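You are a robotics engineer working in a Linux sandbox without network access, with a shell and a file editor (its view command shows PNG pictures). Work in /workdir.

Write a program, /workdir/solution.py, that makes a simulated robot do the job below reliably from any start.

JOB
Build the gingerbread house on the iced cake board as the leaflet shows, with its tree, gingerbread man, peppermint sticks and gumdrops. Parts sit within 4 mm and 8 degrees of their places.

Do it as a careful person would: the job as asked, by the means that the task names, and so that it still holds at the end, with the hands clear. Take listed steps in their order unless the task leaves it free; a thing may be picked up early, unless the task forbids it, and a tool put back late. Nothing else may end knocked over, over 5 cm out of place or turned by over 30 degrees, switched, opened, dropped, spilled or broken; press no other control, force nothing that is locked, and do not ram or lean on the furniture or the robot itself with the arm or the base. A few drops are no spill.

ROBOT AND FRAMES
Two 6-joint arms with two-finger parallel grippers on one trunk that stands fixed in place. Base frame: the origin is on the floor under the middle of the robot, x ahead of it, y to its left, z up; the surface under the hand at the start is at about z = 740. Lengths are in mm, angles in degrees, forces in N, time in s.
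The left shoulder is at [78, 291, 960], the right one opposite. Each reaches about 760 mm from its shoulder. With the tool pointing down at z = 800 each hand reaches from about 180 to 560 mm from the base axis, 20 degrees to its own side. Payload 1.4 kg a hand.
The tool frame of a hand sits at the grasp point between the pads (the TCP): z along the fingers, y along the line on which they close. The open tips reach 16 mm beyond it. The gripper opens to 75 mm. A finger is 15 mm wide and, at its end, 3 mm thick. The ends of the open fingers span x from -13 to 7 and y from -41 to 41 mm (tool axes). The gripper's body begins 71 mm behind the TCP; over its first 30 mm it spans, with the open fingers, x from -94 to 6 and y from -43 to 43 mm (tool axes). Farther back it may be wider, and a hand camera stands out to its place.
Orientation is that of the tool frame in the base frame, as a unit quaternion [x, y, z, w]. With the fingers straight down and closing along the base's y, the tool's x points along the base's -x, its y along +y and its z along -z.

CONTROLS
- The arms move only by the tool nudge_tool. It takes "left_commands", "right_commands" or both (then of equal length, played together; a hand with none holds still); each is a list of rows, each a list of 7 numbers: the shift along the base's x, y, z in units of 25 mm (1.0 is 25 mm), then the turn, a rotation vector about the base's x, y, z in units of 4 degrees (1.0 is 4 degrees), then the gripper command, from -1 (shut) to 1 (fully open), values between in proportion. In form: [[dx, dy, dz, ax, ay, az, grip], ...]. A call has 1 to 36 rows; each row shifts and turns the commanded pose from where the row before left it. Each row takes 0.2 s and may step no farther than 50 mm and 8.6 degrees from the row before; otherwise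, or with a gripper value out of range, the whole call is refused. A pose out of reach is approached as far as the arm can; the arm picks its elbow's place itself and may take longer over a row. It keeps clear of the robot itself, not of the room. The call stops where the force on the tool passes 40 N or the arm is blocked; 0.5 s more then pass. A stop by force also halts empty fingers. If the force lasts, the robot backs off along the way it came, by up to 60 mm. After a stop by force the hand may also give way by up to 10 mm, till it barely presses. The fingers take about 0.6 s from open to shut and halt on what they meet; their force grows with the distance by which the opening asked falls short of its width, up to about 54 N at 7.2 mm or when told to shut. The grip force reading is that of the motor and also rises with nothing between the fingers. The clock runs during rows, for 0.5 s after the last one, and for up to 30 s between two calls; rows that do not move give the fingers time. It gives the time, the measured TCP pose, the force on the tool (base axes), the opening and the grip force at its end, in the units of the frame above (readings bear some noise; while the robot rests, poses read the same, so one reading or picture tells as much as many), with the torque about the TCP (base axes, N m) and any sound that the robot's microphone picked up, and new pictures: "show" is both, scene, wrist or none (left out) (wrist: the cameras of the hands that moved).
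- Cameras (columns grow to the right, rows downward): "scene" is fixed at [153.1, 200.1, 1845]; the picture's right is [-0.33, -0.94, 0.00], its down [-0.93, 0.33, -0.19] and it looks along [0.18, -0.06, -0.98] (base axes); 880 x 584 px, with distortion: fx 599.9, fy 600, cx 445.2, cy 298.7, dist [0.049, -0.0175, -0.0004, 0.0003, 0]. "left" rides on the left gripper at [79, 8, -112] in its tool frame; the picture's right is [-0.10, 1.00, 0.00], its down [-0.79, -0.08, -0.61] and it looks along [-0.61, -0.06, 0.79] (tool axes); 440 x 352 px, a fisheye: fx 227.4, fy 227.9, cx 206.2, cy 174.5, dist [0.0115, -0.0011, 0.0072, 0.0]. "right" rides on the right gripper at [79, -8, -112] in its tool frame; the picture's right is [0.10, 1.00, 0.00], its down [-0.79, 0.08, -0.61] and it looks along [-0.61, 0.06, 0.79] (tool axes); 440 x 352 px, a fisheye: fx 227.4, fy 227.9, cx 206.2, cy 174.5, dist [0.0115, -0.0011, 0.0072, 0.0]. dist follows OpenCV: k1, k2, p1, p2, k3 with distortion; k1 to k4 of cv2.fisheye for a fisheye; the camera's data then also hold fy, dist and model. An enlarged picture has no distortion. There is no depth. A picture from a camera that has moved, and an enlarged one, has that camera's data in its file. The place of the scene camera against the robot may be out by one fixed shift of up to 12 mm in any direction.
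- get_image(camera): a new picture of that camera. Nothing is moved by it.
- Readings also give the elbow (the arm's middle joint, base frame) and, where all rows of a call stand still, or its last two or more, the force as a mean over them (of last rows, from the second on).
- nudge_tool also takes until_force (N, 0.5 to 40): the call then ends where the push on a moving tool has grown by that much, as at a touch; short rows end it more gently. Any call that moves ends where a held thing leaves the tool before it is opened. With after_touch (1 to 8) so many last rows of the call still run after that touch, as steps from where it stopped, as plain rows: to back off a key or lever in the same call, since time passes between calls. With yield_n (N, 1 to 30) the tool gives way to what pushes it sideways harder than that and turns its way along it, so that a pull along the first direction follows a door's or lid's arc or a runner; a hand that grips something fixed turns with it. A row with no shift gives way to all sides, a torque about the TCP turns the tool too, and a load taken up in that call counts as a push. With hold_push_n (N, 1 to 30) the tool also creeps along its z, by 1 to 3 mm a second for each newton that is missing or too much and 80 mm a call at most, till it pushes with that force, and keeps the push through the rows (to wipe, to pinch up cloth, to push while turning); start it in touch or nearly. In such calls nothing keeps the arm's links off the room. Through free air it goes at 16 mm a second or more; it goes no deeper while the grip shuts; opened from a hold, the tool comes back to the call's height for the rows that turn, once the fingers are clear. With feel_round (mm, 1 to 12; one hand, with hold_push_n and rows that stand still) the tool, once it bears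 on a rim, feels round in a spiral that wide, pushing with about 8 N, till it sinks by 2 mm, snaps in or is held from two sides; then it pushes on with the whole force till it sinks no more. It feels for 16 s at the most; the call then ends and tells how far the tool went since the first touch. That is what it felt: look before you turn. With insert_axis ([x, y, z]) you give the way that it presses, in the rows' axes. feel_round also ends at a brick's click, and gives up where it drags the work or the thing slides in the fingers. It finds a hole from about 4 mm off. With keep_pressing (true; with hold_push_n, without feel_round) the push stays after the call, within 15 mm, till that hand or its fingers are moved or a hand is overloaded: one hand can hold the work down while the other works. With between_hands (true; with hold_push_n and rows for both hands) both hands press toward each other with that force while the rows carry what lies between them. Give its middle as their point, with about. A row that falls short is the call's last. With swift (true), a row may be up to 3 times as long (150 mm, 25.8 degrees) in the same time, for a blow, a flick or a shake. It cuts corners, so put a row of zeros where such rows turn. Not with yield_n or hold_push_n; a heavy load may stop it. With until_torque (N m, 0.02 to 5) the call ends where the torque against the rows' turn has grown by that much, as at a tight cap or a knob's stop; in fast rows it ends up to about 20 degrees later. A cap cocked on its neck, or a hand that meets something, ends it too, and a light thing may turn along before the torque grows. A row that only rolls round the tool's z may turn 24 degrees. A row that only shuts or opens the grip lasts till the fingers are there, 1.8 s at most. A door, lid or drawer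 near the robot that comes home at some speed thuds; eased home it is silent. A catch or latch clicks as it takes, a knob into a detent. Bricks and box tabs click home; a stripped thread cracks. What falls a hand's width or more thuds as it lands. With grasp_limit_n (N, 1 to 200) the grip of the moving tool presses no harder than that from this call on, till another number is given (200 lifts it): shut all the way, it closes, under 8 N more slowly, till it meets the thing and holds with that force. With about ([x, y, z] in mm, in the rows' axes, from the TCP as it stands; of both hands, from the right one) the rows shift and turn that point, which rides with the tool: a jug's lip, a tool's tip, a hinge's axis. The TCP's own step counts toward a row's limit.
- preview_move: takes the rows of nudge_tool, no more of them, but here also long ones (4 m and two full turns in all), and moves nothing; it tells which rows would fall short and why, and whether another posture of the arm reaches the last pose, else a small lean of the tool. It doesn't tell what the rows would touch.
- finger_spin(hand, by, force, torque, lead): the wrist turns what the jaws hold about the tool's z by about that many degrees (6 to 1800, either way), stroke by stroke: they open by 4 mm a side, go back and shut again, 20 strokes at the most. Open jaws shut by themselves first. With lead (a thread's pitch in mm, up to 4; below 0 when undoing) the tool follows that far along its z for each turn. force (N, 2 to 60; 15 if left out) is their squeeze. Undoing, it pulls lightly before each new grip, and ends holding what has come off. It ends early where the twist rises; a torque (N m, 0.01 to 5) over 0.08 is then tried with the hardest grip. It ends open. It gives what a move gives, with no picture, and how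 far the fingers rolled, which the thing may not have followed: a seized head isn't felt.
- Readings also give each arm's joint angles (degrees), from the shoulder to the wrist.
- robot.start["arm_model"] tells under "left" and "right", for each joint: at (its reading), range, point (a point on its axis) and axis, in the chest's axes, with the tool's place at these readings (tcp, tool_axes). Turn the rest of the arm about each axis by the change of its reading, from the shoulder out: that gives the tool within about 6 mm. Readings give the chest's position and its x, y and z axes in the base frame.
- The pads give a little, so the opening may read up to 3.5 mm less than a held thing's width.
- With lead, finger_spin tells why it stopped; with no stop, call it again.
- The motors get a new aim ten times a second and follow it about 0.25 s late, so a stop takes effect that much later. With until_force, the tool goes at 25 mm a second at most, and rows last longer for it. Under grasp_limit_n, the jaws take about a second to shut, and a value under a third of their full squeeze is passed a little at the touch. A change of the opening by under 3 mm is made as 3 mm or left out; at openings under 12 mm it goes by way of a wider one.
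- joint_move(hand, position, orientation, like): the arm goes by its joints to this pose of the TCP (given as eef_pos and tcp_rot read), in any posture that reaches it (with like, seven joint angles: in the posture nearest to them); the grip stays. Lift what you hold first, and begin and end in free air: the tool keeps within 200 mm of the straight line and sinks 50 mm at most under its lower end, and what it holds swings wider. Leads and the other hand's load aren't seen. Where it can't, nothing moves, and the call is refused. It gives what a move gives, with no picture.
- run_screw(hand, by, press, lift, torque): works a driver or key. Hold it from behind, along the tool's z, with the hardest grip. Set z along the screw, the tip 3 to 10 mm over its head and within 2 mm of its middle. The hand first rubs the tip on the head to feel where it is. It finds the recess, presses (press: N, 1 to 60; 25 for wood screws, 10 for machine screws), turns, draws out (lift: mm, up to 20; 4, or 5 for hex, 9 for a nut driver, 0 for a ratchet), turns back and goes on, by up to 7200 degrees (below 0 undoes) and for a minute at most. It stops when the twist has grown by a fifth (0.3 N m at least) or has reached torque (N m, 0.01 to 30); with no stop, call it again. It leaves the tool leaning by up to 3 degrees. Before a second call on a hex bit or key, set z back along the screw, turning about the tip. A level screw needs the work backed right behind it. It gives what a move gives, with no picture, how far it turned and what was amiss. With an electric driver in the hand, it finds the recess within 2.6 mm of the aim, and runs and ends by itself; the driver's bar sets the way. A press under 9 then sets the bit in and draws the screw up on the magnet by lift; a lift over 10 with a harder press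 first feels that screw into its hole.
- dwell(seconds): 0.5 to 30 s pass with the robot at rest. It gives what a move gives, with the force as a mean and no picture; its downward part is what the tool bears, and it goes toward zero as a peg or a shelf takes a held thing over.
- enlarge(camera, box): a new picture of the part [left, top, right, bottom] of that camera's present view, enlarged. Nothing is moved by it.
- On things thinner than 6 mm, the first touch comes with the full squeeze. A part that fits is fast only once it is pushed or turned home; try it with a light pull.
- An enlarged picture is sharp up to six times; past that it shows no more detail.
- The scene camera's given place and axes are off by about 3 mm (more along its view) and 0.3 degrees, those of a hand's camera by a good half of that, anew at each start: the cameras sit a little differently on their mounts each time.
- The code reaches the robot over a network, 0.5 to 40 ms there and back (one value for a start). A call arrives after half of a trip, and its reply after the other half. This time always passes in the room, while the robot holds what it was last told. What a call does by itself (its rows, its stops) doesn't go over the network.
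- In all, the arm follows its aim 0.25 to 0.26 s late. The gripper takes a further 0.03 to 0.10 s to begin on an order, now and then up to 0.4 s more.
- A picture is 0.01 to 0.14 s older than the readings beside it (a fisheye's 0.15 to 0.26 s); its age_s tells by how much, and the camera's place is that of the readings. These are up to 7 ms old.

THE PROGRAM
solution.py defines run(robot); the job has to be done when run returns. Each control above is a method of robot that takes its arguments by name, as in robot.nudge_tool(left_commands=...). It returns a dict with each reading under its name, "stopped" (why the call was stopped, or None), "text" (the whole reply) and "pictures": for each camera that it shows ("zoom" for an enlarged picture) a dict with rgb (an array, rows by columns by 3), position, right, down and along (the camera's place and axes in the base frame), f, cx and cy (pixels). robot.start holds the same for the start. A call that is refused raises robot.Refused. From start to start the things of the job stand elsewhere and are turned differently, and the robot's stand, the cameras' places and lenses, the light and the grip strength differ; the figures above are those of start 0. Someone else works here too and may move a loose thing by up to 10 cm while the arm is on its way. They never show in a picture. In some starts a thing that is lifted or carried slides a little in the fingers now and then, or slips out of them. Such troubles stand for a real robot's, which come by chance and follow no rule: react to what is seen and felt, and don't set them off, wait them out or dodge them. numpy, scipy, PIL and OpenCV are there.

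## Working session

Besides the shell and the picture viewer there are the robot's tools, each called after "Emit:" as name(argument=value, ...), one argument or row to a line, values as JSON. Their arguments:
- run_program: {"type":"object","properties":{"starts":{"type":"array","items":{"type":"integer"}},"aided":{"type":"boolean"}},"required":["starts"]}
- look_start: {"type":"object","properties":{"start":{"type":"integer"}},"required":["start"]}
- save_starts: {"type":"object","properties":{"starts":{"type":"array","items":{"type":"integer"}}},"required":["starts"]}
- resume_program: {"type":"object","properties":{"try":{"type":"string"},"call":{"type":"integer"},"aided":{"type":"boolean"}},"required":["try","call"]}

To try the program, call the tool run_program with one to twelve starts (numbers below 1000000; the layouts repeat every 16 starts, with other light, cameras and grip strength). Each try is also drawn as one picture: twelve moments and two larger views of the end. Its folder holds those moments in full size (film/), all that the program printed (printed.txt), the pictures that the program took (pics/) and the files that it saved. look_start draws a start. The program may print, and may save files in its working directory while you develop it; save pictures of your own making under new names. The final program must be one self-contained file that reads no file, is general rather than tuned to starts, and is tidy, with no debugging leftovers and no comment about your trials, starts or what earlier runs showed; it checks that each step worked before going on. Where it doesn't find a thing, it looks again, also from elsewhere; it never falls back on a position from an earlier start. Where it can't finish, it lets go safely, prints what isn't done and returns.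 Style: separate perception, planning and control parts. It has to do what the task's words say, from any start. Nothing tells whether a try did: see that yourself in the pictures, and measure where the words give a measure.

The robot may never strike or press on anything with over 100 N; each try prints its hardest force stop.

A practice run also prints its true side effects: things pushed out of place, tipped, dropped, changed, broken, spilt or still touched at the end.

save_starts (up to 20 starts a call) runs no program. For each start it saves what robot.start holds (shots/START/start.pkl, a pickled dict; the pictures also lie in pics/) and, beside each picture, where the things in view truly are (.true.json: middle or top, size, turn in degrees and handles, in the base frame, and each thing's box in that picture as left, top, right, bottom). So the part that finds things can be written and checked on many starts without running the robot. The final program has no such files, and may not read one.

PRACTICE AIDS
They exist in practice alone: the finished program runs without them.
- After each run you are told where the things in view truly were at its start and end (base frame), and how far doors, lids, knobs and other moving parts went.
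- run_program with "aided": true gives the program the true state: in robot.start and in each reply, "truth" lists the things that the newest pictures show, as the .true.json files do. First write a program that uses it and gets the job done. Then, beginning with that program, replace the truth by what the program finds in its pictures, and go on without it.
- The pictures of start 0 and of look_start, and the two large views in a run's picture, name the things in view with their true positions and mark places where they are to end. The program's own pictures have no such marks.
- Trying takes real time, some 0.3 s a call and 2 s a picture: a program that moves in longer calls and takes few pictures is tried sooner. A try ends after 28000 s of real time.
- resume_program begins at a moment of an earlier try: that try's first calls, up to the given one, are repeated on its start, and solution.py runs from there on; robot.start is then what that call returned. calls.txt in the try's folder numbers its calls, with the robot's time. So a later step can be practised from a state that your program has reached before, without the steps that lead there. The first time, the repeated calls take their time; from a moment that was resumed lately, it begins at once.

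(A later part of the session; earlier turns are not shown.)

```bash
cd /workdir/dev; sed -n 296,340p src/l_handle.py; cat src/k_moves.py
```

```text
        """How far the top of a part that this one fits into is off its own place, in this part's axes."""
        top = 0.8 * base.corners()[-1] * Z
        return (apply(base.local, top) - apply(self.scene.places[base], top)) * (1, 1, 0) @ self.transfer.place[:3, :3]

    def track(self, height):
        """The pose that the part is to have at a height over its seat; on the last stretch it leads its bases back."""
        aside = np.mean([self.astray(base) for base in self.bases] or [np.zeros(3)], axis=0)
        return self.place @ shift(*(np.clip(height / 25, 0, 1) * aside)) @ shift(*self.trial, height)

    def tool_at(self, height):
        return self.track(height) @ inverse(self.part.local)

    @property
    def up(self):
        return unit((self.track(self.entry + 1) - self.track(self.entry))[:3, 3])

    def marks(self):
        """The points of the part that are caught, if it is."""
        return np.zeros((1, 3)) if self.part.name in ROUND else self.part.corners()[::2]

    def heights(self):
        return apply(inverse(self.track(0)) @ self.part.world, self.marks())[:, 2]

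    def off_track(self):
        """By how much the worst of the marks is off its way down, along the part's x and y."""
        T = inverse(self.track(self.heights().mean())) @ self.part.world
        return np.abs(apply(T, self.marks()) - self.marks())[:, :2].max(axis=0)

    def look(self, mm, degrees, pinched=False):
        """Finds how the part is in the hand and over the site; gives the share of it that shows."""
        if not holds(self.arm, self.transfer):
            raise Fallen(self.part)
        spread = spread_in_hand(self.arm, mm, degrees)
        fit = look_at_site(self.scene, self.site, self.eyes, self.part, spread, self.bases, pinched)
        return fit.support([self.part])[1]

    def watching_postures(self, own_postures):
        """Where the other hand sees the part well, and is clear of this arm in each of its postures."""
        points, normals, _ = surface(self.part.mesh, 12.0)
        T, watcher = self.part.world, self.scene.other(self.arm)
        return watching_postures(self.scene, watcher, apply(T, points), normals @ T[:3, :3].T, other_postures=own_postures)

    def approach(self):
        scene, arm, watcher = self.scene, self.arm, self.scene.other(self.arm)
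        travel(scene, arm, standoff(scene, arm, self.tool_at(0), self.up, self.entry + np.array([30, 22, 14])), -self.up)
from j_plan import *

# ======================================================================================
# Control: travelling, looking and surveying the table
# ======================================================================================

SURVEY = np.radians([(-22, -21, 108, 83, 90, 0), (-14, -4, 80, 83, 90, 0), (-5, -25, 100, 83, 90, 0),
                     (16, -4, 80, 83, 90, 0), (22, -21, 108, 83, 90, 0), (45, -25, 100, 83, 90, 0)])
SURVEY_BOXES = (45, 0, 225, 180), (195, 0, 375, 180)
PARKED = TUCKED + np.radians([-25, 0, 0, 0, 0, 0])
# How far a route is to stay off everything, and how steeply it is to leave the things near its ends; the safest first.
ROUTE_MARGINS = (26, STEEP_SLOPE), *((margin, GENTLE_SLOPE) for margin in (22, 12, 6, 0))
SEARCH_HEIGHT, SEARCH_REACH = 880.0, 130.0
FINGERS_BOX = (96, 0, 316, 180)
HAND_SPREAD = np.repeat((2.5, 0.6), 3)
LOOSE = ("wide rack", "narrow rack", "roof", "roof", "chimney", "stick holder", "red gumdrop", "green gumdrop",
         "yellow gumdrop")


def go_by_route(scene, arm, posture, heading, margins):
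    """Brings an arm to rest at a posture, with the first of the margins that leaves a way; tells whether it got there."""
    space, gap = Space(scene, arm), max(arm.gap, arm.opening)
    if space.apart(posture[None], gap)[0] < 12:
        return False
    routes = (space.route(arm.posture, arm.run_up(posture, heading), gap, load_of(arm), *margin) for margin in margins)
    routes = ((log("  no route", arm.hand, m) if r is None else r) for r, m in zip(routes, margins))  # DEV
    stops = next((stops for stops in routes if stops is not None), None)
    if stops is None:
        return False
    arm.set_bias(arm.offsets)
    try:
        arm.settle(posture, heading, stops)
    except FellShort:
        return False
    return True


def make_way(scene, arm):
    """Parks an empty arm, if there is a way for it."""
    if not arm.held and np.abs(arm.posture - PARKED).max() > 0.2:
        go_by_route(scene, arm, PARKED, -Z, ROUTE_MARGINS)


def travel(scene, arm, posture, heading=-Z):
    """Brings an arm to rest at a posture, round everything; the other arm makes way if it has to."""
    if not go_by_route(scene, arm, posture, heading, ROUTE_MARGINS[:2]):
        make_way(scene, scene.other(arm))
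        if not go_by_route(scene, arm, posture, heading, ROUTE_MARGINS):
            raise Trouble(f"there is no way for the {arm.hand} arm")


def travel_to_any(scene, arm, postures):
    """Goes to the first of the postures to which there is an easy way; tells whether there was one."""
    return any(np.abs(posture - arm.posture).max() < 1e-6 or go_by_route(scene, arm, posture, -Z, ROUTE_MARGINS[:2])
               for posture in postures)


def sweep(scene, arm):
    """Enlarged pictures of an arm's side of the table, and whole ones of its middle, each with the posture read."""
    tiles, wide = [], []
    for posture in SURVEY:
        travel(scene, arm, posture)
        tiles += [(arm.read, arm.picture(box)) for box in SURVEY_BOXES]
        if posture[0] > np.radians(10):
            wide.append((arm.read, arm.picture()))
    return tiles, wide


def snapshots_of(scene, arm, shots):
    """The pictures of a sweep, placed by the joint offsets as they are known now."""
    now, snapshots = arm.tool.local, []
    for read, view in shots:
        arm.tool.local = arm.linkage.tool(read + arm.offsets)
        snapshots.append(Snapshot(view, scene.tints.get(arm, 0), [scene.mount, arm.tool, *arm.fingers]))
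    arm.tool.local = now
    return snapshots


def sight_board(scene, arm, view):
    """Corrects the tool's pose by a picture of the board, without trusting it much; tells whether that worked."""
    board, tool = scene.board, arm.tool.local
    fit = Fit([view], [board], arm.parts, {arm.tool: (15, 15, 15, 4, 4, 4)}, (24, 18, 12, 9, 7, 5, 3))
    if fit.support([board])[1] < 0.72:
        known, arm.tool.local = board.local, tool
        scene.seek(board, [scene.snapshot(arm, view)], known[:2, 3] + [(-80, -80), (80, 80)], (15, 4))
        arm.tool.local = known @ inverse(board.local) @ scene.seen_from @ inverse(arm.camera.local)
        board.local = known
        fit = Fit([view], [board], arm.parts, {arm.tool: (15, 15, 15, 4, 4, 4)}, (9, 5, 3))
    log("board", arm.hand, fit.support([board]), gap_between(tool, arm.tool.local))
    return fit.support([board])[1] > 0.72 and fit.support([board])[0] > 100


def calibrate(scene):
    """Each hand looks at the board from many postures; the same pictures tell where its camera sits."""
    calibration, placed = Calibration(scene.arms, scene.board), []
    for arm in scene.arms:
        travel(scene, scene.other(arm), PARKED)
        postures, _ = viewpoints(arm, scene.board.position, (240, 300, 360, 410), range(45, 90, 10), range(-40, 41, 20))
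        views = []
        for posture in spread_out(postures[Space(scene, arm).clearance(postures, arm.gap) > 35], 8):
            if travel_to_any(scene, arm, [posture]):
                view = arm.picture(FINGERS_BOX)
                if sight_board(scene, arm, view):
                    views.append(view)
                    placed.append(view.fixed(scene.board))
                    calibration.add(arm)
                    calibration.solve()
        if len(views) < 4:
            raise Trouble(f"the {arm.hand} camera does not see the board")
        before = arm.camera.local  # DEV
        Fit(views, arm.fingers, arm.parts, {arm.camera: (1.5, 1.5, 1.5, 0.05, 0.05, 0.05)}, (10, 5, 3))
        log("hand-eye", pose_twist(inverse(before) @ arm.camera.local)[:3], "miss", calibration.solve(), np.degrees(arm.offsets))
    calibration.solve()
    scene.place_mount(placed)


def inspect(scene, part):
    """Finds how a fallen part lies, from close by and from several sides; tells whether it shows."""
    points, normals, _ = surface(part.mesh, 8.0)
    points, normals, snapshots = apply(part.world, points), normals @ part.world[:3, :3].T, []
    for arm in scene.arms:
        postures = np.array(watching_postures(scene, arm, points, normals))
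        for posture in spread_out(postures, 2) if len(postures) else ():
            if travel_to_any(scene, arm, [posture]):
                view = arm.close_up(np.vstack([points + (30, 30, 0), points - (30, 30, 0)]))
                snapshots.append(scene.snapshot(arm, view, scene.landmarks(part)))
    if not snapshots:
        return False
    share = scene.seek(part, snapshots, points.mean(axis=0)[:2] + [(-30,), (30,)], (3, 0.7), 4)
    if share < SURE_SHARE:
        share = scene.find_lean(part, snapshots, share)
    if part.name in ROUND:
        part.local = part.local @ turn(Z, np.degrees(np.arctan2(*-part.local[2, 1::-1])))
    if part.name == "stick":
        centre_stick(part, snapshots)
        if part.upright[:2] @ part.position[:2] > 0:
            part.local = part.local @ part.middle @ turn(X, 180) @ inverse(part.middle)
    log("inspected", part.name, share, (part.world @ part.middle)[:3, 3], part.upright)
    return share > 0.8 * LEAST_SHARE


def search(scene, thing):
    """Looks for a thing on the table: round where it was thought to be, from several sides, and then everywhere."""
    last, known = thing.local, scene.landmarks(thing)
    spots = [np.array(spot) for spot in product((230, 420, 600), range(-440, 561, 200))]
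    spots = [last[:2, 3]] * 3 + sorted(filter(scene.on_table, spots), key=lambda spot: np.linalg.norm(spot - last[:2, 3]))
    snapshots = []
    for spot in spots:
        area = np.clip(spot + [(-SEARCH_REACH,), (SEARCH_REACH,)], *WORK_AREA)
        cells = np.array([(x, y, TABLE_Z + 10) for x in np.linspace(*area[:, 0], 9) for y in np.linspace(*area[:, 1], 9)])
        unseen = 0.3 ** sum((s.sample(cells[None])[1][0] for s in snapshots), np.zeros(len(cells)))
        thing.local = shift(z=-200) @ last
        for arm in sorted(scene.arms, key=lambda a: (bool(a.held), np.linalg.norm(a.linkage.base[:2] - spot))):
            postures = watching_postures(scene, arm, cells, np.outer(unseen, Z), SEARCH_HEIGHT)
            if travel_to_any(scene, arm, away_from(arm, postures, [s.view.camera.position for s in snapshots[-2:]])):
                snapshots.append(scene.snapshot(arm, arm.close_up(cells), known))
                share = scene.seek(thing, snapshots, area, (4, 1))
                if share > 0.6 * LEAST_SHARE and inspect(scene, thing) if thing in scene.fallen else share > LEAST_SHARE:
                    return
                break
    thing.local = shift(z=-200) @ last
    raise Trouble(f"the {thing.name} is not to be found")


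def survey(scene):
    """Finds the board, calibrates the arms on it, and finds all other things."""
    tiles, sightings = {}, []
    for arm in scene.arms:
        travel(scene, scene.other(arm), PARKED)
        tiles[arm], wide = sweep(scene, arm)
        scene.tints[arm] = table_tint(snapshots_of(scene, arm, tiles[arm]))
        for snapshot in snapshots_of(scene, arm, wide):
            share = scene.seek(scene.board, [snapshot], np.array([(230, -200), (680, 260)]), (15, 4), 3)
            sightings.append((share, scene.board.local))
    scene.board.local = max(sightings, key=lambda sighting: sighting[0])[1]
    calibrate(scene)
    snapshots = [s for arm in scene.arms for s in snapshots_of(scene, arm, tiles[arm])]
    scene.table = table_outline(snapshots)
    found, doubtful = scene.board, []
    for name in LOOSE:
        for snapshot in snapshots:
            snapshot.cover(scene.family(found))
        found = scene.add(name)
        if scene.seek(found, snapshots) < LEAST_SHARE:
            found.local = shift(z=-200) @ found.local
            doubtful.append(found)
    for thing in doubtful:
        search(scene, thing)
    scene.note_far_edge()
    scene.unseen = []
```

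```bash
cd /workdir/dev; cat src/h_scene.py
```

```text
from g_arm import *

# ======================================================================================
# Perception: the arms' joint offsets, and where the things of the job stand
# ======================================================================================

BOARD_TOP = TABLE_Z + BOARD_THICKNESS
MOUNT_LOW, MOUNT_HIGH = np.array([-80, -440, 794]), np.array([163, 440, 861])
PACKED = {"wide rack": zip(("wall", "wall", "doorway gable", "window gable"), (shift(0, y, RACK_FLOOR) for y in RACK_SLOTS)),
          "narrow rack": zip(("door", "man", "lower tree half", "upper tree half"),
                             (shift(0, y, RACK_FLOOR) for y in RACK_SLOTS)),
          "stick holder": [("stick", shift(x, 0, 4)) for x in (-20, 20)]}
PACKED = {name: list(parts) for name, parts in PACKED.items()}
# What stands on the table, with the turn (degrees) after which it looks the same, and the step to seek it by.
STANDING = {"board": (360, 4), "wide rack": (360, 6), "narrow rack": (360, 6), "roof": (180, 6), "chimney": (180, 15),
            "stick holder": (180, 10), "red gumdrop": (1, 1), "green gumdrop": (1, 1), "yellow gumdrop": (1, 1)}
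STANDING_DOUBTS = {"wide rack": (0, 180), "narrow rack": (0, 180)}
# Shares of a thing's outline: with which no better fit need be sought, with which it is sure to be the thing, and so on.
FULL_SHARE, SURE_SHARE, LEAST_SHARE, FAINT_SHARE = 0.9, 0.75, 0.62, 0.25
LEAST_LIKENESS, LEANING_ROUNDS = 0.2, 16


def resting(thing, mm, degrees):
    """The spread, in its own axes, of a thing that may shift over the table and turn on it."""
    up = np.abs(thing.world[2, :3]) > 0.7
    return np.r_[np.where(up, 0.01, mm), np.where(up, degrees, 0.002)]


class Calibration:
    """Fits each arm's joint offsets, and the board's place, to where the hand cameras saw the board."""

    MIDDLE, NOISE = shift(-20, 0, 110), np.r_[0.7, 0.7, 0.7, np.radians([0.25, 0.25, 0.25])]

    def __init__(self, arms, board):
        self.arms, self.board, self.sightings = arms, board, []

    def add(self, arm):
        self.sightings.append((self.arms.index(arm), arm.read, inverse(self.board.world) @ arm.camera.world))

    def _misses(self, v):
        board = shift(v[12], v[13], BOARD_TOP) @ turn(Z, v[14])
        found = [v[:12] / 4]
        for i, read, seen in self.sightings:
            arm = self.arms[i]
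            reckoned = arm.linkage.tool(read + np.radians(v[6 * i:6 * i + 6])) @ self.MIDDLE
            found.append(pose_twist(inverse(reckoned) @ board @ seen @ inverse(arm.camera.local) @ self.MIDDLE) / self.NOISE)
        return np.concatenate(found)

    def solve(self):
        """Gives the typical miss, in units of the expected noise."""
        first = np.r_[np.degrees([a.offsets for a in self.arms]).ravel(), self.board.local[:2, 3], yaw_of(self.board.local)]
        result = least_squares(self._misses, first, loss="soft_l1", ftol=1e-4)
        self.board.local = shift(*result.x[12:14], BOARD_TOP) @ turn(Z, result.x[14])
        for arm, offsets in zip(self.arms, np.radians(result.x[:12]).reshape(2, 6)):
            arm.offsets = offsets
            arm.set_bias(offsets)
        return float(np.sqrt(np.mean(result.fun[12:] ** 2)))


class Scene:
    """The things of the job, as Bodies named for their shapes; what stands on a thing has it as its parent."""

    def __init__(self, arms):
        self.arms, self.things, self.tints, self.places, self.failed, self.fallen = arms, [], {}, {}, set(), set()
        self.board, self.ground = self.add("board"), Body("table", np.eye(4))
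        self.mount = Body("mount", np.eye(4), block(MOUNT_LOW, MOUNT_HIGH, HAND))
        self.unseen = [Body("unseen", np.eye(4), block((170, -600, TABLE_Z), (700, 620, 860), UNSURE))]
        self.table, self.seen_from = [(0, 0, -1)], None
        self.far_edge = np.array([[0.0], [560.0], [20.0]])

    def add(self, name):
        thing = Body(name, np.eye(4), SHAPES[name])
        self.things += [thing, *(Body(part, T, SHAPES[part], thing) for part, T in PACKED.get(name, ()))]
        return thing

    def family(self, thing):
        return [b for b in self.things if thing in b.chain()]

    def named(self, name):
        return [b for b in self.things if b.name == name]

    def other(self, arm):
        return self.arms[1 - self.arms.index(arm)]

    def snapshot(self, arm, view, known=()):
        return Snapshot(view, self.tints.get(arm, 0), [*known, self.mount, *(b for a in self.arms for b in a.parts)])

    def landmarks(self, thing):
        """What is not to be taken for a thing that is sought; it may lie on the board's bare top."""
        others = [b for b in self.things if thing not in b.chain()]
        return [Body("icing", b.world, SHAPES["icing"]) if b is self.board else b for b in others]

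    def near(self, point, reach=300):
        """The bodies that may hide something at a point, or show behind it."""
        close = [b for b in self.things if np.linalg.norm(b.world[:2, 3] - point[:2]) < reach]
        return [*close, self.mount, *(b for arm in self.arms for b in arm.parts)]

    def on_table(self, point):
        return np.all([a * point[0] + b * point[1] + c < 0 for a, b, c in self.table], axis=0)

    def may_be_at(self, thing, x, y):
        """The leaflet's pictures, beyond the board and the racks, are not to be taken for small things."""
        corner = self.board.world[:2, 3] - (0, 100)
        short_of_leaflet = (x < corner[0]) | (y < corner[1]) | ((x < self.backdrop(y, TABLE_Z)) & (not self.unseen))
        return self.on_table((x, y)) & (short_of_leaflet | thing.name.endswith(("board", "rack")))

    def level_of(self, thing, point):
        """The height of a loose thing's foot, if it is at this point."""
        over_board = np.all(np.abs(apply(inverse(self.board.world), point)[:2]) < BOARD_HALF)
        return BOARD_TOP if thing is self.board or (over_board and thing in self.fallen) else TABLE_Z

    def seek(self, thing, snapshots, area=WORK_AREA, spread=(2, 0.5), count=10):
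        """Puts a thing where the snapshots show it best; gives the share of its outline that shows there."""
        rests = [(np.eye(4), *STANDING[thing.name])] if thing.name in STANDING else []
        rests += [(rest, 360, 15) for rest in LYING.get(thing.name, ()) if thing in self.fallen]
        last_yaw, trials = yaw_of(thing.local), []
        for rest, period, step in rests:
            trials += self._trials(thing, rest, np.arange(0, period, step), snapshots, area, spread, count)
        log("seek", thing.name, [(round(t[1], 2), *np.round(t[2][:2, 3]).astype(int).tolist(), round(yaw_of(t[2])), int(t[2][2, :3].__abs__().argmax())) for t in sorted(trials, key=lambda t: -t[0])[:6]], len(trials))
        _, share, thing.local, self.seen_from = max(trials, key=lambda trial: trial[0])
        if not thing.lies:
            period = STANDING[thing.name][0]
            thing.local = thing.local @ turn(Z, period * round((last_yaw - yaw_of(thing.local)) / period))
        return share

    def _trials(self, thing, rest, yaws, snapshots, area, spread, count):
        """Fits of a thing that rests in one way: where its colours show; a small one also at all turns round the best."""
        trials, scatter = [], np.random.default_rng(0)
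        meshes = [b.mesh.moved(rest @ inverse(thing.world) @ b.world) for b in self.family(thing)]
        field = ColourField(snapshots, area, joined(meshes))

        def try_at(T, weight):
            thing.local = shift(z=self.level_of(thing, T[:3, 3]) - T[2, 3]) @ T @ rest
            share, seen_from = self._verify(thing, snapshots, spread, resting(thing, 10, 10))
            trials.append((share * weight, share, thing.local, seen_from))

        level = BOARD_TOP if thing is self.board else TABLE_Z
        for score, T in field.candidates(level, yaws, count, lambda x, y: self.may_be_at(thing, x, y)):
            for yaw in STANDING_DOUBTS.get(thing.name, (0,)):
                try_at(T @ turn(Z, yaw), score ** 0.25)
            if max(trial[1] for trial in trials) > SURE_SHARE:
                break
        for yaw in scatter.permutation(np.arange(0, 360, 15)) if thing.name in LYING and len(yaws) > 1 else ():
            merit, share, local, _ = max(trials, key=lambda trial: trial[0])
            if FAINT_SHARE < share < FULL_SHARE:
                try_at(local @ inverse(rest) @ shift(*scatter.normal(0, 4, 2)) @ turn(Z, yaw), merit / share)
        return trials

    def find_lean(self, part, snapshots, share):
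        """A part that has fallen may lean on something: tries it askew, and gives the best share."""
        best, scatter = part.local, np.random.default_rng(0)
        for spread in np.tile((2.0, 1.4, 1.0, 0.6, 0.3), LEANING_ROUNDS):
            jolt = twist_pose(scatter.normal(0, spread * np.repeat((6, 0.4), 3)))
            part.local = best @ part.middle @ jolt @ inverse(part.middle)
            found = self._verify(part, snapshots, (3, 0.7), np.repeat((15, 25), 3))[0]
            if found > share:
                share, best = found, part.local
        part.local = best
        return share

    def _verify(self, thing, snapshots, spread, freedom):
        """Fits a thing to the snapshots that show it largest; gives its support and the pose of their first camera."""
        family, (material, marks) = self.family(thing), colour_marks(thing.mesh)[0][0]

        def size(view):
            return view.f[0] / np.linalg.norm((view.camera.world - thing.world)[:3, 3])

        def worth(s):
            return s.sample(apply(thing.world, marks)[None])[1].mean() ** 2 * np.sqrt(size(s.view))

        chosen = [s.detached() for s in sorted(snapshots, key=worth, reverse=True)[:3] if worth(s) > 0.1]
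        if not chosen:
            return 0.0, snapshots[0].view.camera.world
        views, others = [s.view for s in chosen], [b for b in self.near(thing.position) if b in self.things or b is self.mount]
        free = {thing: freedom, **{v.camera: np.repeat(spread, 3) for v in views}}
        fit = Fit(views, family, others, free, (30, 22) * int(size(views[0]) > 2.4) + (16, 12, 9, 7, 5, 3))
        share = float(np.mean([fit.support([b])[1] for b in family]))
        if thing.name in LYING:
            shown = np.vstack([s.colours_at(apply(thing.world, marks), others) for s in chosen])
            capped = (thing.name == "chimney") * (0.6 if thing in self.fallen else 0.8)
            share *= np.clip(likeness(shown.sum(axis=0) / max(len(shown), 8), material) / LEAST_LIKENESS, capped, 1)
        return share, views[0].camera.world

    def place_mount(self, views):
        """The plate that carries the arms overhangs the table; where its edge shows, its place is measured."""
        self.mount.mesh = block((MOUNT_HIGH[0] - 300, -380, MOUNT_LOW[2]), (MOUNT_HIGH[0], 380, MOUNT_HIGH[2]), HAND)
        fit = Fit(views, [self.mount], [], {self.mount: (5, 0.01, 0.01, 0.002, 0.002, 0.3)}, (20, 14, 9, 6))
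        self.mount.mesh = block(MOUNT_LOW, MOUNT_HIGH, HAND)
        log("mount", fit.support([self.mount]), self.mount.local[0, 3], yaw_of(self.mount.local))

    def loose(self, name):
        return [b for b in self.named(name) if b not in self.places]

    @contextmanager
    def supposing(self, thing, parent, local):
        before = thing.parent, thing.local
        thing.parent, thing.local = parent, local
        try:
            yield
        finally:
            thing.parent, thing.local = before

    def backdrop(self, y, z):
        """How far ahead the room is free: the leaflet leans away behind the things, and other gear stands upright."""
        y_marks, edge, lean = self.far_edge
        return np.interp(y, y_marks, edge) + np.clip(0.5 * (z - TABLE_Z), 0, np.interp(y, y_marks, lean))

    def note_far_edge(self):
        points = np.vstack([apply(b.world, surface(b.mesh, 4.0)[0]) for b in self.things])
        y = np.arange(-700, 701, 20.0)
        beside = np.maximum(np.abs(points[:, 1] - y[:, None]) - 100, 0)
        edge = np.maximum(np.max(points[:, 0] - 0.5 * beside, axis=1) + 25, 495)
        edge = edge if self.unseen else np.maximum(edge, self.far_edge[1])
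        self.far_edge = y, edge, np.clip(y - self.board.world[1, 3] + 60, 0, 110)
```

```bash
cd /workdir/dev; ls -t *.py | head -5; ls -d ../runs/055*; cat $(ls -t exp*.py x*.py 2>/dev/null | head -1) | head -70; for d in ../runs/055*; do echo $d; grep -v "creep\|look\|seek\|board\|room\|hover" $d/log.txt | tail -90 | cut -c1-170; done | head -200
```

```text
plan5.py
rerun.py
t.py
seeks.py
grab.py
../runs/055_start101
../runs/055_start109
../runs/055_start97
../runs/055_start98
../runs/055_start101
[61 98s] hand-eye [0.4 1.5 -1.2] miss 0.74 [-0.0 -0.2 0.2 -2.0 -2.8 -2.6]
[79 145s] hand-eye [1.9 0.4 -3.0] miss 1.02 [-1.9 0.6 -0.2 0.7 -0.6 -0.9]
[79 145s] mount (365,0.82) 4.45 -0.47
[103 219s]   opened 30.30 30.20
[126 238s] INTERRUPTED right stopped in row 3 (right hand): the held thing left the tool; the commanded pose is now the measured one ()
[126 238s] G TROUBLE 7.30 26.90
[128 242s] G 0 21.50 10 8.50 30.20 (8.40,4.30,2.90)
[130 245s] G 0 21.50 10 8.50 30.40 (8.00,7.90,2.30)
[132 249s] G 0 21.50 10 8.50 30.00 (8.40,4.30,2.80)
[135 253s] G 0 21.50 10 8.50 30.40 (8.10,7.60,2.30) (8.10,7.70)
[137 257s] G 0 21.50 10 8.50 30.10 (8.40,4.10,2.90)
[139 260s] G 0 21.50 10 8.50 30.40 (8.10,7.80,2.40)
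[141 264s] G 0 21.50 10 8.50 30.10 (8.40,4.30,2.80)
[144 269s] G 0 21.50 10 8.50 30.40 (8.10,7.00,2.30) (8.10,7.20)
[146 272s] G 0 21.50 10 8.50 30.10 (8.00,8.70,2.80)
[148 276s] G 0 21.50 10 8.50 29.80 (8.30,5.40,2.90)
[150 280s] G 0 21.50 10 8.50 30.20 (8.50,3.50,2.90)
[154 284s] G 0 7.10 10 8.50 15.50 (8.10,6.40,1.30) (8.10,6.80)
[157 288s] G 0 7.10 10 8.50 15.10 (8.40,3.90,1.90)
[160 291s] G 0 7.10 10 8.50 15.40 (8.10,7.60,1.30)
[163 294s] INTERRUPTED right stopped in row 3 (right hand): the held thing left the tool; the commanded pose is now the measured one ()
[163 294s] G TROUBLE 8.50 2.60
[167 299s] G 0 7.10 10 8.50 15.50 (8.30,5.10,1.30) (8.30,5.80)
[170 302s] G 0 7.10 10 8.50 15.30 (8.40,3.90,1.80)
[173 306s] G 0 7.10 10 8.50 15.40 (8.10,7.30,1.30)
[176 309s] G 0 7.10 10 8.50 16.10 (8.50,2.80,1.30)
[180 313s] G 0 7.10 10 8.50 15.50 (8.30,5.70,1.50) (8.30,5.40)
[183 316s] G 0 7.10 10 8.50 15.30 (8.40,3.70,1.50)
[186 319s] G 0 3.50 10 8.50 12.50 (9.00,1.20,1.10)
[189 322s] G 0 3.50 10 8.50 11.90 (8.40,3.60,1.10)
[193 327s] G 0 3.50 10 8.50 12.50 (8.30,2.80,1.80) (8.30,2.70)
[196 330s] G 0 3.50 10 8.50 12.30 (8.70,0.30,1.10)
[199 333s] G 0 3.50 10 8.50 11.80 (8.00,4.40,1.10)
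[202 335s] G 0 3.50 10 8.50 12.00 (8.40,2.00,1.10)
[206 340s] G 0 3.50 10 8.50 12.50 (8.80,0.00,1.10) (8.80,0.00)
[209 343s] G 0 3.50 10 8.50 11.80 (8.10,4.10,1.20)
[212 346s] G 0 3.50 10 8.50 12.00 (8.40,1.50,1.10)
[215 348s] G 0 3.50 10 8.50 12.50 (9.00,0.10,1.10)
[219 353s] G 0 7.10 20 8.50 16.00 (9.80,0.10,1.30) (9.80,0.00)
[222 356s] G 0 7.10 20 8.50 15.80 (9.70,0.00,1.80)
[225 360s] G 0 7.10 20 8.50 15.50 (9.90,0.00,1.70)
[228 362s] G 0 7.10 20 8.50 16.00 (9.90,0.10,1.30)
[232 367s] G 0 7.10 20 8.50 16.00 (9.80,0.00,1.30) (9.80,0.00)
[235 370s] G 0 7.10 20 8.50 15.80 (9.70,0.10,1.30)
[243 388s]   opened 30.30 30.70
[259 402s] G 1 3.50 10 8.50 11.80 (8.80,8.90,1.10) (8.80,9.40)
[262 405s] G 1 3.50 10 8.50 11.80 (9.00,8.20,1.10)
[265 408s] G 1 3.50 10 8.50 11.90 (9.00,7.50,1.10)
[268 410s] G 1 3.50 10 8.50 12.00 (9.00,6.20,1.10)
[272 414s] G 1 3.50 10 8.50 12.00 (9.10,6.00,1.10) (9.10,5.90)
[275 417s] G 1 3.50 10 8.50 12.00 (9.10,5.70,1.10)
[278 420s] G 1 3.50 10 8.50 12.00 (9.10,5.50,1.10)
[281 423s] G 1 3.50 10 8.50 12.00 (9.20,5.10,1.10)
[285 427s] G 1 3.50 10 8.50 12.20 (9.20,4.80,1.10) (9.20,5.40)
[288 430s] G 1 3.50 10 8.50 12.20 (9.20,4.50,1.10)
[291 433s] G 1 3.50 10 8.50 12.20 (9.20,5.10,1.10)
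[294 436s] G 1 3.50 10 8.50 12.20 (9.20,4.70,1.10)
[297 439s] INTERRUPTED right stopped in row 3 (right hand): the held thing left the tool; the commanded pose is now the measured one ()
[297 439s] G TROUBLE 12.30 2.00
[300 442s] G 1 7.10 10 8.50 15.50 (8.80,9.90,1.30)
[303 445s] G 1 7.10 10 8.50 15.80 (9.00,8.20,1.30)
[306 448s] G 1 7.10 10 8.50 16.00 (9.00,7.00,1.50)
[310 452s] G 1 7.10 10 8.50 16.00 (9.00,6.20,1.30) (9.00,6.50)
[313 455s] G 1 7.10 10 8.50 16.00 (9.10,5.70,1.30)
[316 458s] G 1 7.10 10 8.50 16.10 (9.10,5.70,1.30)
[319 462s] INTERRUPTED right stopped in row 3 (right hand): the held thing left the tool; the commanded pose is now the measured one ()
[319 462s] G TROUBLE 7.40 26.70
[323 467s] G 1 7.10 10 8.50 15.40 (8.10,8.10,1.30) (8.10,8.00)
[326 470s] G 1 7.10 10 8.50 15.10 (8.50,4.20,1.80)
[328 474s] G 1 21.50 10 8.50 29.50 (7.80,12.70,2.80)
[330 478s] G 1 21.50 10 8.50 29.80 (8.30,6.50,2.90)
[333 483s] G 1 21.50 10 8.50 30.20 (8.50,3.40,2.80) (8.50,3.20)
[335 487s] G 1 21.50 10 8.50 29.50 (13.60,0.30,2.80)
[337 491s] G 1 21.50 10 8.50 29.50 (8.80,2.60,2.80)
[339 494s] G 1 21.50 10 8.50 29.80 (8.80,2.00,2.10)
[342 499s] G 1 21.50 10 8.50 29.80 (8.40,5.30,2.80) (8.40,5.90)
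[344 502s] G 1 21.50 10 8.50 30.40 (8.10,7.90,2.30)
[346 506s] G 1 21.50 10 8.50 30.10 (8.10,8.70,3.10)
[348 510s] G 1 21.50 10 8.50 30.10 (8.50,4.40,2.90)
[352 515s] G 1 3.50 20 8.50 12.50 (8.50,1.70,2.00) (8.50,2.70)
[355 518s] G 1 3.50 20 8.50 12.50 (9.00,0.10,1.10)
[358 521s] G 1 3.50 20 8.50 11.90 (8.40,3.40,1.10)
[361 524s] G 1 3.50 20 8.50 12.50 (8.80,0.50,1.10)
[365 529s] G 1 3.50 20 8.50 11.80 (14.80,0.10,1.60) (11.30,0.00)
[368 532s] G 1 3.50 20 8.50 12.50 (8.80,0.60,1.00)
../runs/055_start109
[78 140s] mount (67,0.58) 3.23 -0.35
[84 173s]   opened 30.30 30.70
[93 183s] G 0 21.50 10 8.50 30.70 (8.80,8.80,2.30) (8.80,8.50)
[95 186s] G 0 21.50 10 8.50 29.80 (8.90,6.90,2.10)
[97 189s] G 0 21.50 10 8.50 29.90 (9.00,6.40,2.20)
[99 193s] G 0 21.50 10 8.50 30.00 (9.10,5.90,2.30)
[102 197s] G 0 21.50 10 8.50 30.10 (9.20,5.60,2.20) (9.20,5.50)
[104 200s] INTERRUPTED right stopped in row 3 (right hand): the held thing left the tool; the commanded pose is now the measured one ()
[104 200s] G TROUBLE 12.20 3.80
[106 203s] G 0 21.50 10 8.50 29.60 (8.80,9.70,2.20)
[108 206s] G 0 21.50 10 8.50 29.80 (9.10,6.10,2.10)
[111 211s] G 0 21.50 10 8.50 30.10 (9.10,5.90,2.20) (9.10,5.70)
[113 214s] G 0 21.50 10 8.50 30.10 (7.40,26.00,2.80)
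[115 218s] INTERRUPTED right stopped in row 3 (right hand): the held thing left the tool; the commanded pose is now the measured one ()
[115 218s] G TROUBLE 7.60 9.40
[117 222s] INTERRUPTED right stopped in row 3 (right hand): the held thing left the tool; the commanded pose is now the measured one ()
[117 222s] G TROUBLE 7.40 10.30
[121 227s] G 0 7.10 10 7.40 14.50 (8.00,5.70,1.30) (8.00,5.40)
[124 229s] INTERRUPTED right stopped in row 3 (right hand): the held thing left the tool; the commanded pose is now the measured one ()
[124 229s] G TROUBLE 6.50 32.50
[127 233s] G 0 7.10 10 7.40 14.50 (6.20,35.30,1.90)
[130 237s] G 0 7.10 10 6.20 13.20 (6.50,4.30,2.00)
[134 242s] G 0 7.10 10 6.20 13.80 (5.50,42.20,1.80) (5.30,41.40)
[137 245s] INTERRUPTED right stopped in row 3 (right hand): the held thing left the tool; the commanded pose is now the measured one ()
[137 245s] G TROUBLE 4.40 56.80
[140 249s] G 0 7.10 10 5.30 12.40 (4.30,48.70,1.60)
[143 252s] G 0 7.10 10 4.30 11.00 (6.10,0.10,1.40)
[147 257s] G 0 7.10 10 4.30 11.00 (5.00,10.70,1.80) (5.00,10.70)
[150 260s] G 0 7.10 10 4.30 11.00 (6.00,0.10,1.30)
[153 263s] INTERRUPTED right stopped in row 3 (right hand): the held thing left the tool; the commanded pose is now the measured one ()
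[153 263s] G TROUBLE 4.00 56.30
[156 266s] INTERRUPTED right stopped in row 3 (right hand): the held thing left the tool; the commanded pose is now the measured one ()
[156 266s] G TROUBLE 3.80 56.80
[160 270s] G 0 3.50 10 4.30 7.40 (5.00,4.20,1.20) (5.00,3.90)
[163 273s] INTERRUPTED right stopped in row 3 (right hand): the held thing left the tool; the commanded pose is now the measured one ()
[163 273s] G TROUBLE 3.70 56.30
[166 276s] G 0 3.50 10 4.30 7.30 (4.80,4.90,1.20)
[169 280s] INTERRUPTED right stopped in row 3 (right hand): the held thing left the tool; the commanded pose is now the measured one ()
[169 280s] G TROUBLE 3.60 56.00
[173 284s] G 0 3.50 10 4.30 7.20 (4.80,4.30,1.10) (4.80,3.90)
[176 287s] G 0 3.50 10 4.30 7.40 (4.80,4.70,1.10)
[179 290s] G 0 3.50 10 4.30 7.60 (4.80,3.90,1.10)
[182 293s] G 0 3.50 10 4.30 7.60 (4.80,3.70,1.20)
[186 298s] G 0 7.10 20 4.30 11.80 (4.60,5.50,1.80) (4.70,5.80)
[189 302s] G 0 7.10 20 4.30 11.80 (4.60,5.50,1.80)
[192 305s] INTERRUPTED right stopped in row 3 (right hand): the held thing left the tool; the commanded pose is now the measured one ()
[192 305s] G TROUBLE 4.30 4.20
[195 308s] G 0 7.10 20 4.30 11.50 (4.80,4.10,1.60)
[199 314s] G 0 7.10 20 4.30 11.80 (4.40,5.10,1.90) (4.70,6.20)
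[202 317s] G 0 7.10 20 4.30 11.80 (4.20,3.60,1.90)
[211 338s]   opened 30.30 30.40
[235 358s] INTERRUPTED right stopped in row 3 (right hand): the held thing left the tool; the commanded pose is now the measured one ()
[235 358s] G TROUBLE 7.40 27.90
[238 361s] G 1 3.50 10 8.50 11.50 (8.40,6.80,1.10)
[241 364s] G 1 3.50 10 8.50 12.40 (9.00,1.30,1.20)
[244 366s] G 1 3.50 10 8.50 12.00 (8.60,4.00,1.10)
[248 370s] G 1 3.50 10 8.50 11.80 (8.40,6.50,1.10) (8.40,6.60)
[251 374s] G 1 3.50 10 8.50 12.40 (8.60,1.70,1.70)
[254 376s] G 1 3.50 10 8.50 11.80 (8.30,5.60,1.10)
[257 379s] G 1 3.50 10 8.50 12.40 (8.80,1.50,1.10)
[261 384s] G 1 3.50 10 8.50 11.80 (8.40,4.30,1.10) (8.40,4.20)
[264 387s] G 1 3.50 10 8.50 12.40 (8.90,0.50,1.10)
[267 390s] G 1 3.50 10 8.50 11.90 (8.50,3.70,1.20)
[270 393s] G 1 3.50 10 8.50 12.50 (8.90,0.20,1.10)
[274 397s] G 1 7.10 10 8.50 15.80 (9.80,0.00,1.30) (9.80,0.10)
[277 401s] G 1 7.10 10 8.50 15.80 (13.10,0.10,2.00)
[280 404s] G 1 7.10 10 8.50 15.10 (8.60,2.00,1.30)
[283 407s] G 1 7.10 10 8.50 15.60 (9.40,0.00,1.30)
[287 412s] G 1 7.10 10 8.50 15.40 (8.60,2.40,1.80) (8.60,2.70)
[290 415s] G 1 7.10 10 8.50 15.60 (8.30,5.60,1.30)
[293 418s] G 1 7.10 10 8.50 15.40 (8.60,2.50,1.80)
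[296 422s] G 1 7.10 10 8.50 15.60 (9.20,0.00,1.30)
[300 426s] G 1 7.10 10 8.50 15.20 (8.60,1.50,1.10) (8.60,0.90)
[303 430s] G 1 7.10 10 8.50 15.70 (8.60,1.00,1.50)
[305 433s] G 1 21.50 10 8.50 29.80 (8.40,5.20,2.20)
[307 436s] G 1 21.50 10 8.50 30.40 (8.80,0.50,2.30)
[310 440s] G 1 21.50 10 8.50 29.80 (8.40,4.90,2.20) (8.40,4.30)
[312 444s] G 1 21.50 10 8.50 30.40 (8.90,0.40,2.20)
[314 447s] G 1 21.50 10 8.50 29.90 (8.50,3.20,2.30)
[316 450s] G 1 21.50 10 8.50 30.50 (8.20,7.20,2.40)
[319 455s] G 1 21.50 10 8.50 30.20 (8.60,2.50,2.90) (8.60,2.30)
[321 458s] G 1 21.50 10 8.50 29.60 (8.20,6.20,2.10)
[323 461s] G 1 21.50 10 8.50 30.20 (8.60,1.30,2.20)
[325 465s] G 1 21.50 10 8.50 29.80 (13.40,0.10,2.80)
[329 469s] G 1 3.50 20 8.50 12.50 (9.00,0.10,1.10) (9.00,0.10)
[332 472s] G 1 3.50 20 8.50 12.00 (8.50,2.80,1.10)
[335 476s] G 1 3.50 20 8.50 11.50 (10.20,0.10,1.70)
[338 479s] G 1 3.50 20 8.50 12.20 (8.60,1.30,1.20)
[342 483s] G 1 3.50 20 8.50 11.80 (10.00,0.00,1.10) (10.00,0.10)
[345 485s] G 1 3.50 20 8.50 12.00 (8.50,3.00,1.10)
../runs/055_start97
[61 100s] hand-eye [0.7 0.3 -1.9] miss 1.68 [-0.0 0.4 0.6 1.9 -0.1 -0.5]
[78 144s] hand-eye [1.8 1.5 -2.0] miss 1.44 [1.9 0.7 -0.9 -1.9 1.8 0.8]
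[78 144s] mount (241,0.66) 0.70 1.20
[84 171s]   opened 30.30 29.90
[93 181s] G 0 21.50 10 8.50 29.90 (8.80,7.00,2.20) (8.80,7.60)
[95 185s] G 0 21.50 10 8.50 29.90 (9.00,6.50,2.80)
[97 188s] G 0 21.50 10 8.50 29.90 (9.00,5.30,2.20)
[99 191s] G 0 21.50 10 8.50 29.90 (9.00,6.70,2.10)
[102 195s] G 0 21.50 10 8.50 29.90 (9.00,6.40,2.20) (9.00,6.20)
[104 198s] G 0 21.50 10 8.50 29.90 (9.00,6.00,2.30)
[106 202s] INTERRUPTED right stopped in row 3 (right hand): the held thing left the tool; the commanded pose is now the measured one ()
[106 202s] G TROUBLE 7.00 25.20
[108 206s] G 0 21.50 10 8.50 29.90 (9.00,0.00,2.80)
[111 210s] G 0 21.50 10 8.50 30.10 (8.40,1.30,2.20) (8.40,0.90)
[113 214s] G 0 21.50 10 8.50 30.40 (8.80,0.00,2.30)
[115 217s] G 0 21.50 10 8.50 29.70 (8.80,0.10,2.90)
[117 220s] G 0 21.50 10 8.50 29.70 (8.10,3.50,2.20)
[121 225s] G 0 7.10 10 8.50 15.20 (9.20,0.00,1.90) (9.20,0.00)
[124 228s] G 0 7.10 10 8.50 15.40 (8.80,0.10,1.30)
[127 231s] G 0 7.10 10 8.50 15.60 (7.90,4.60,1.30)
[130 235s] G 0 7.10 10 8.50 16.10 (8.40,2.20,1.30)
[134 240s] G 0 7.10 10 8.50 15.40 (8.10,3.10,1.80) (8.10,2.70)
```

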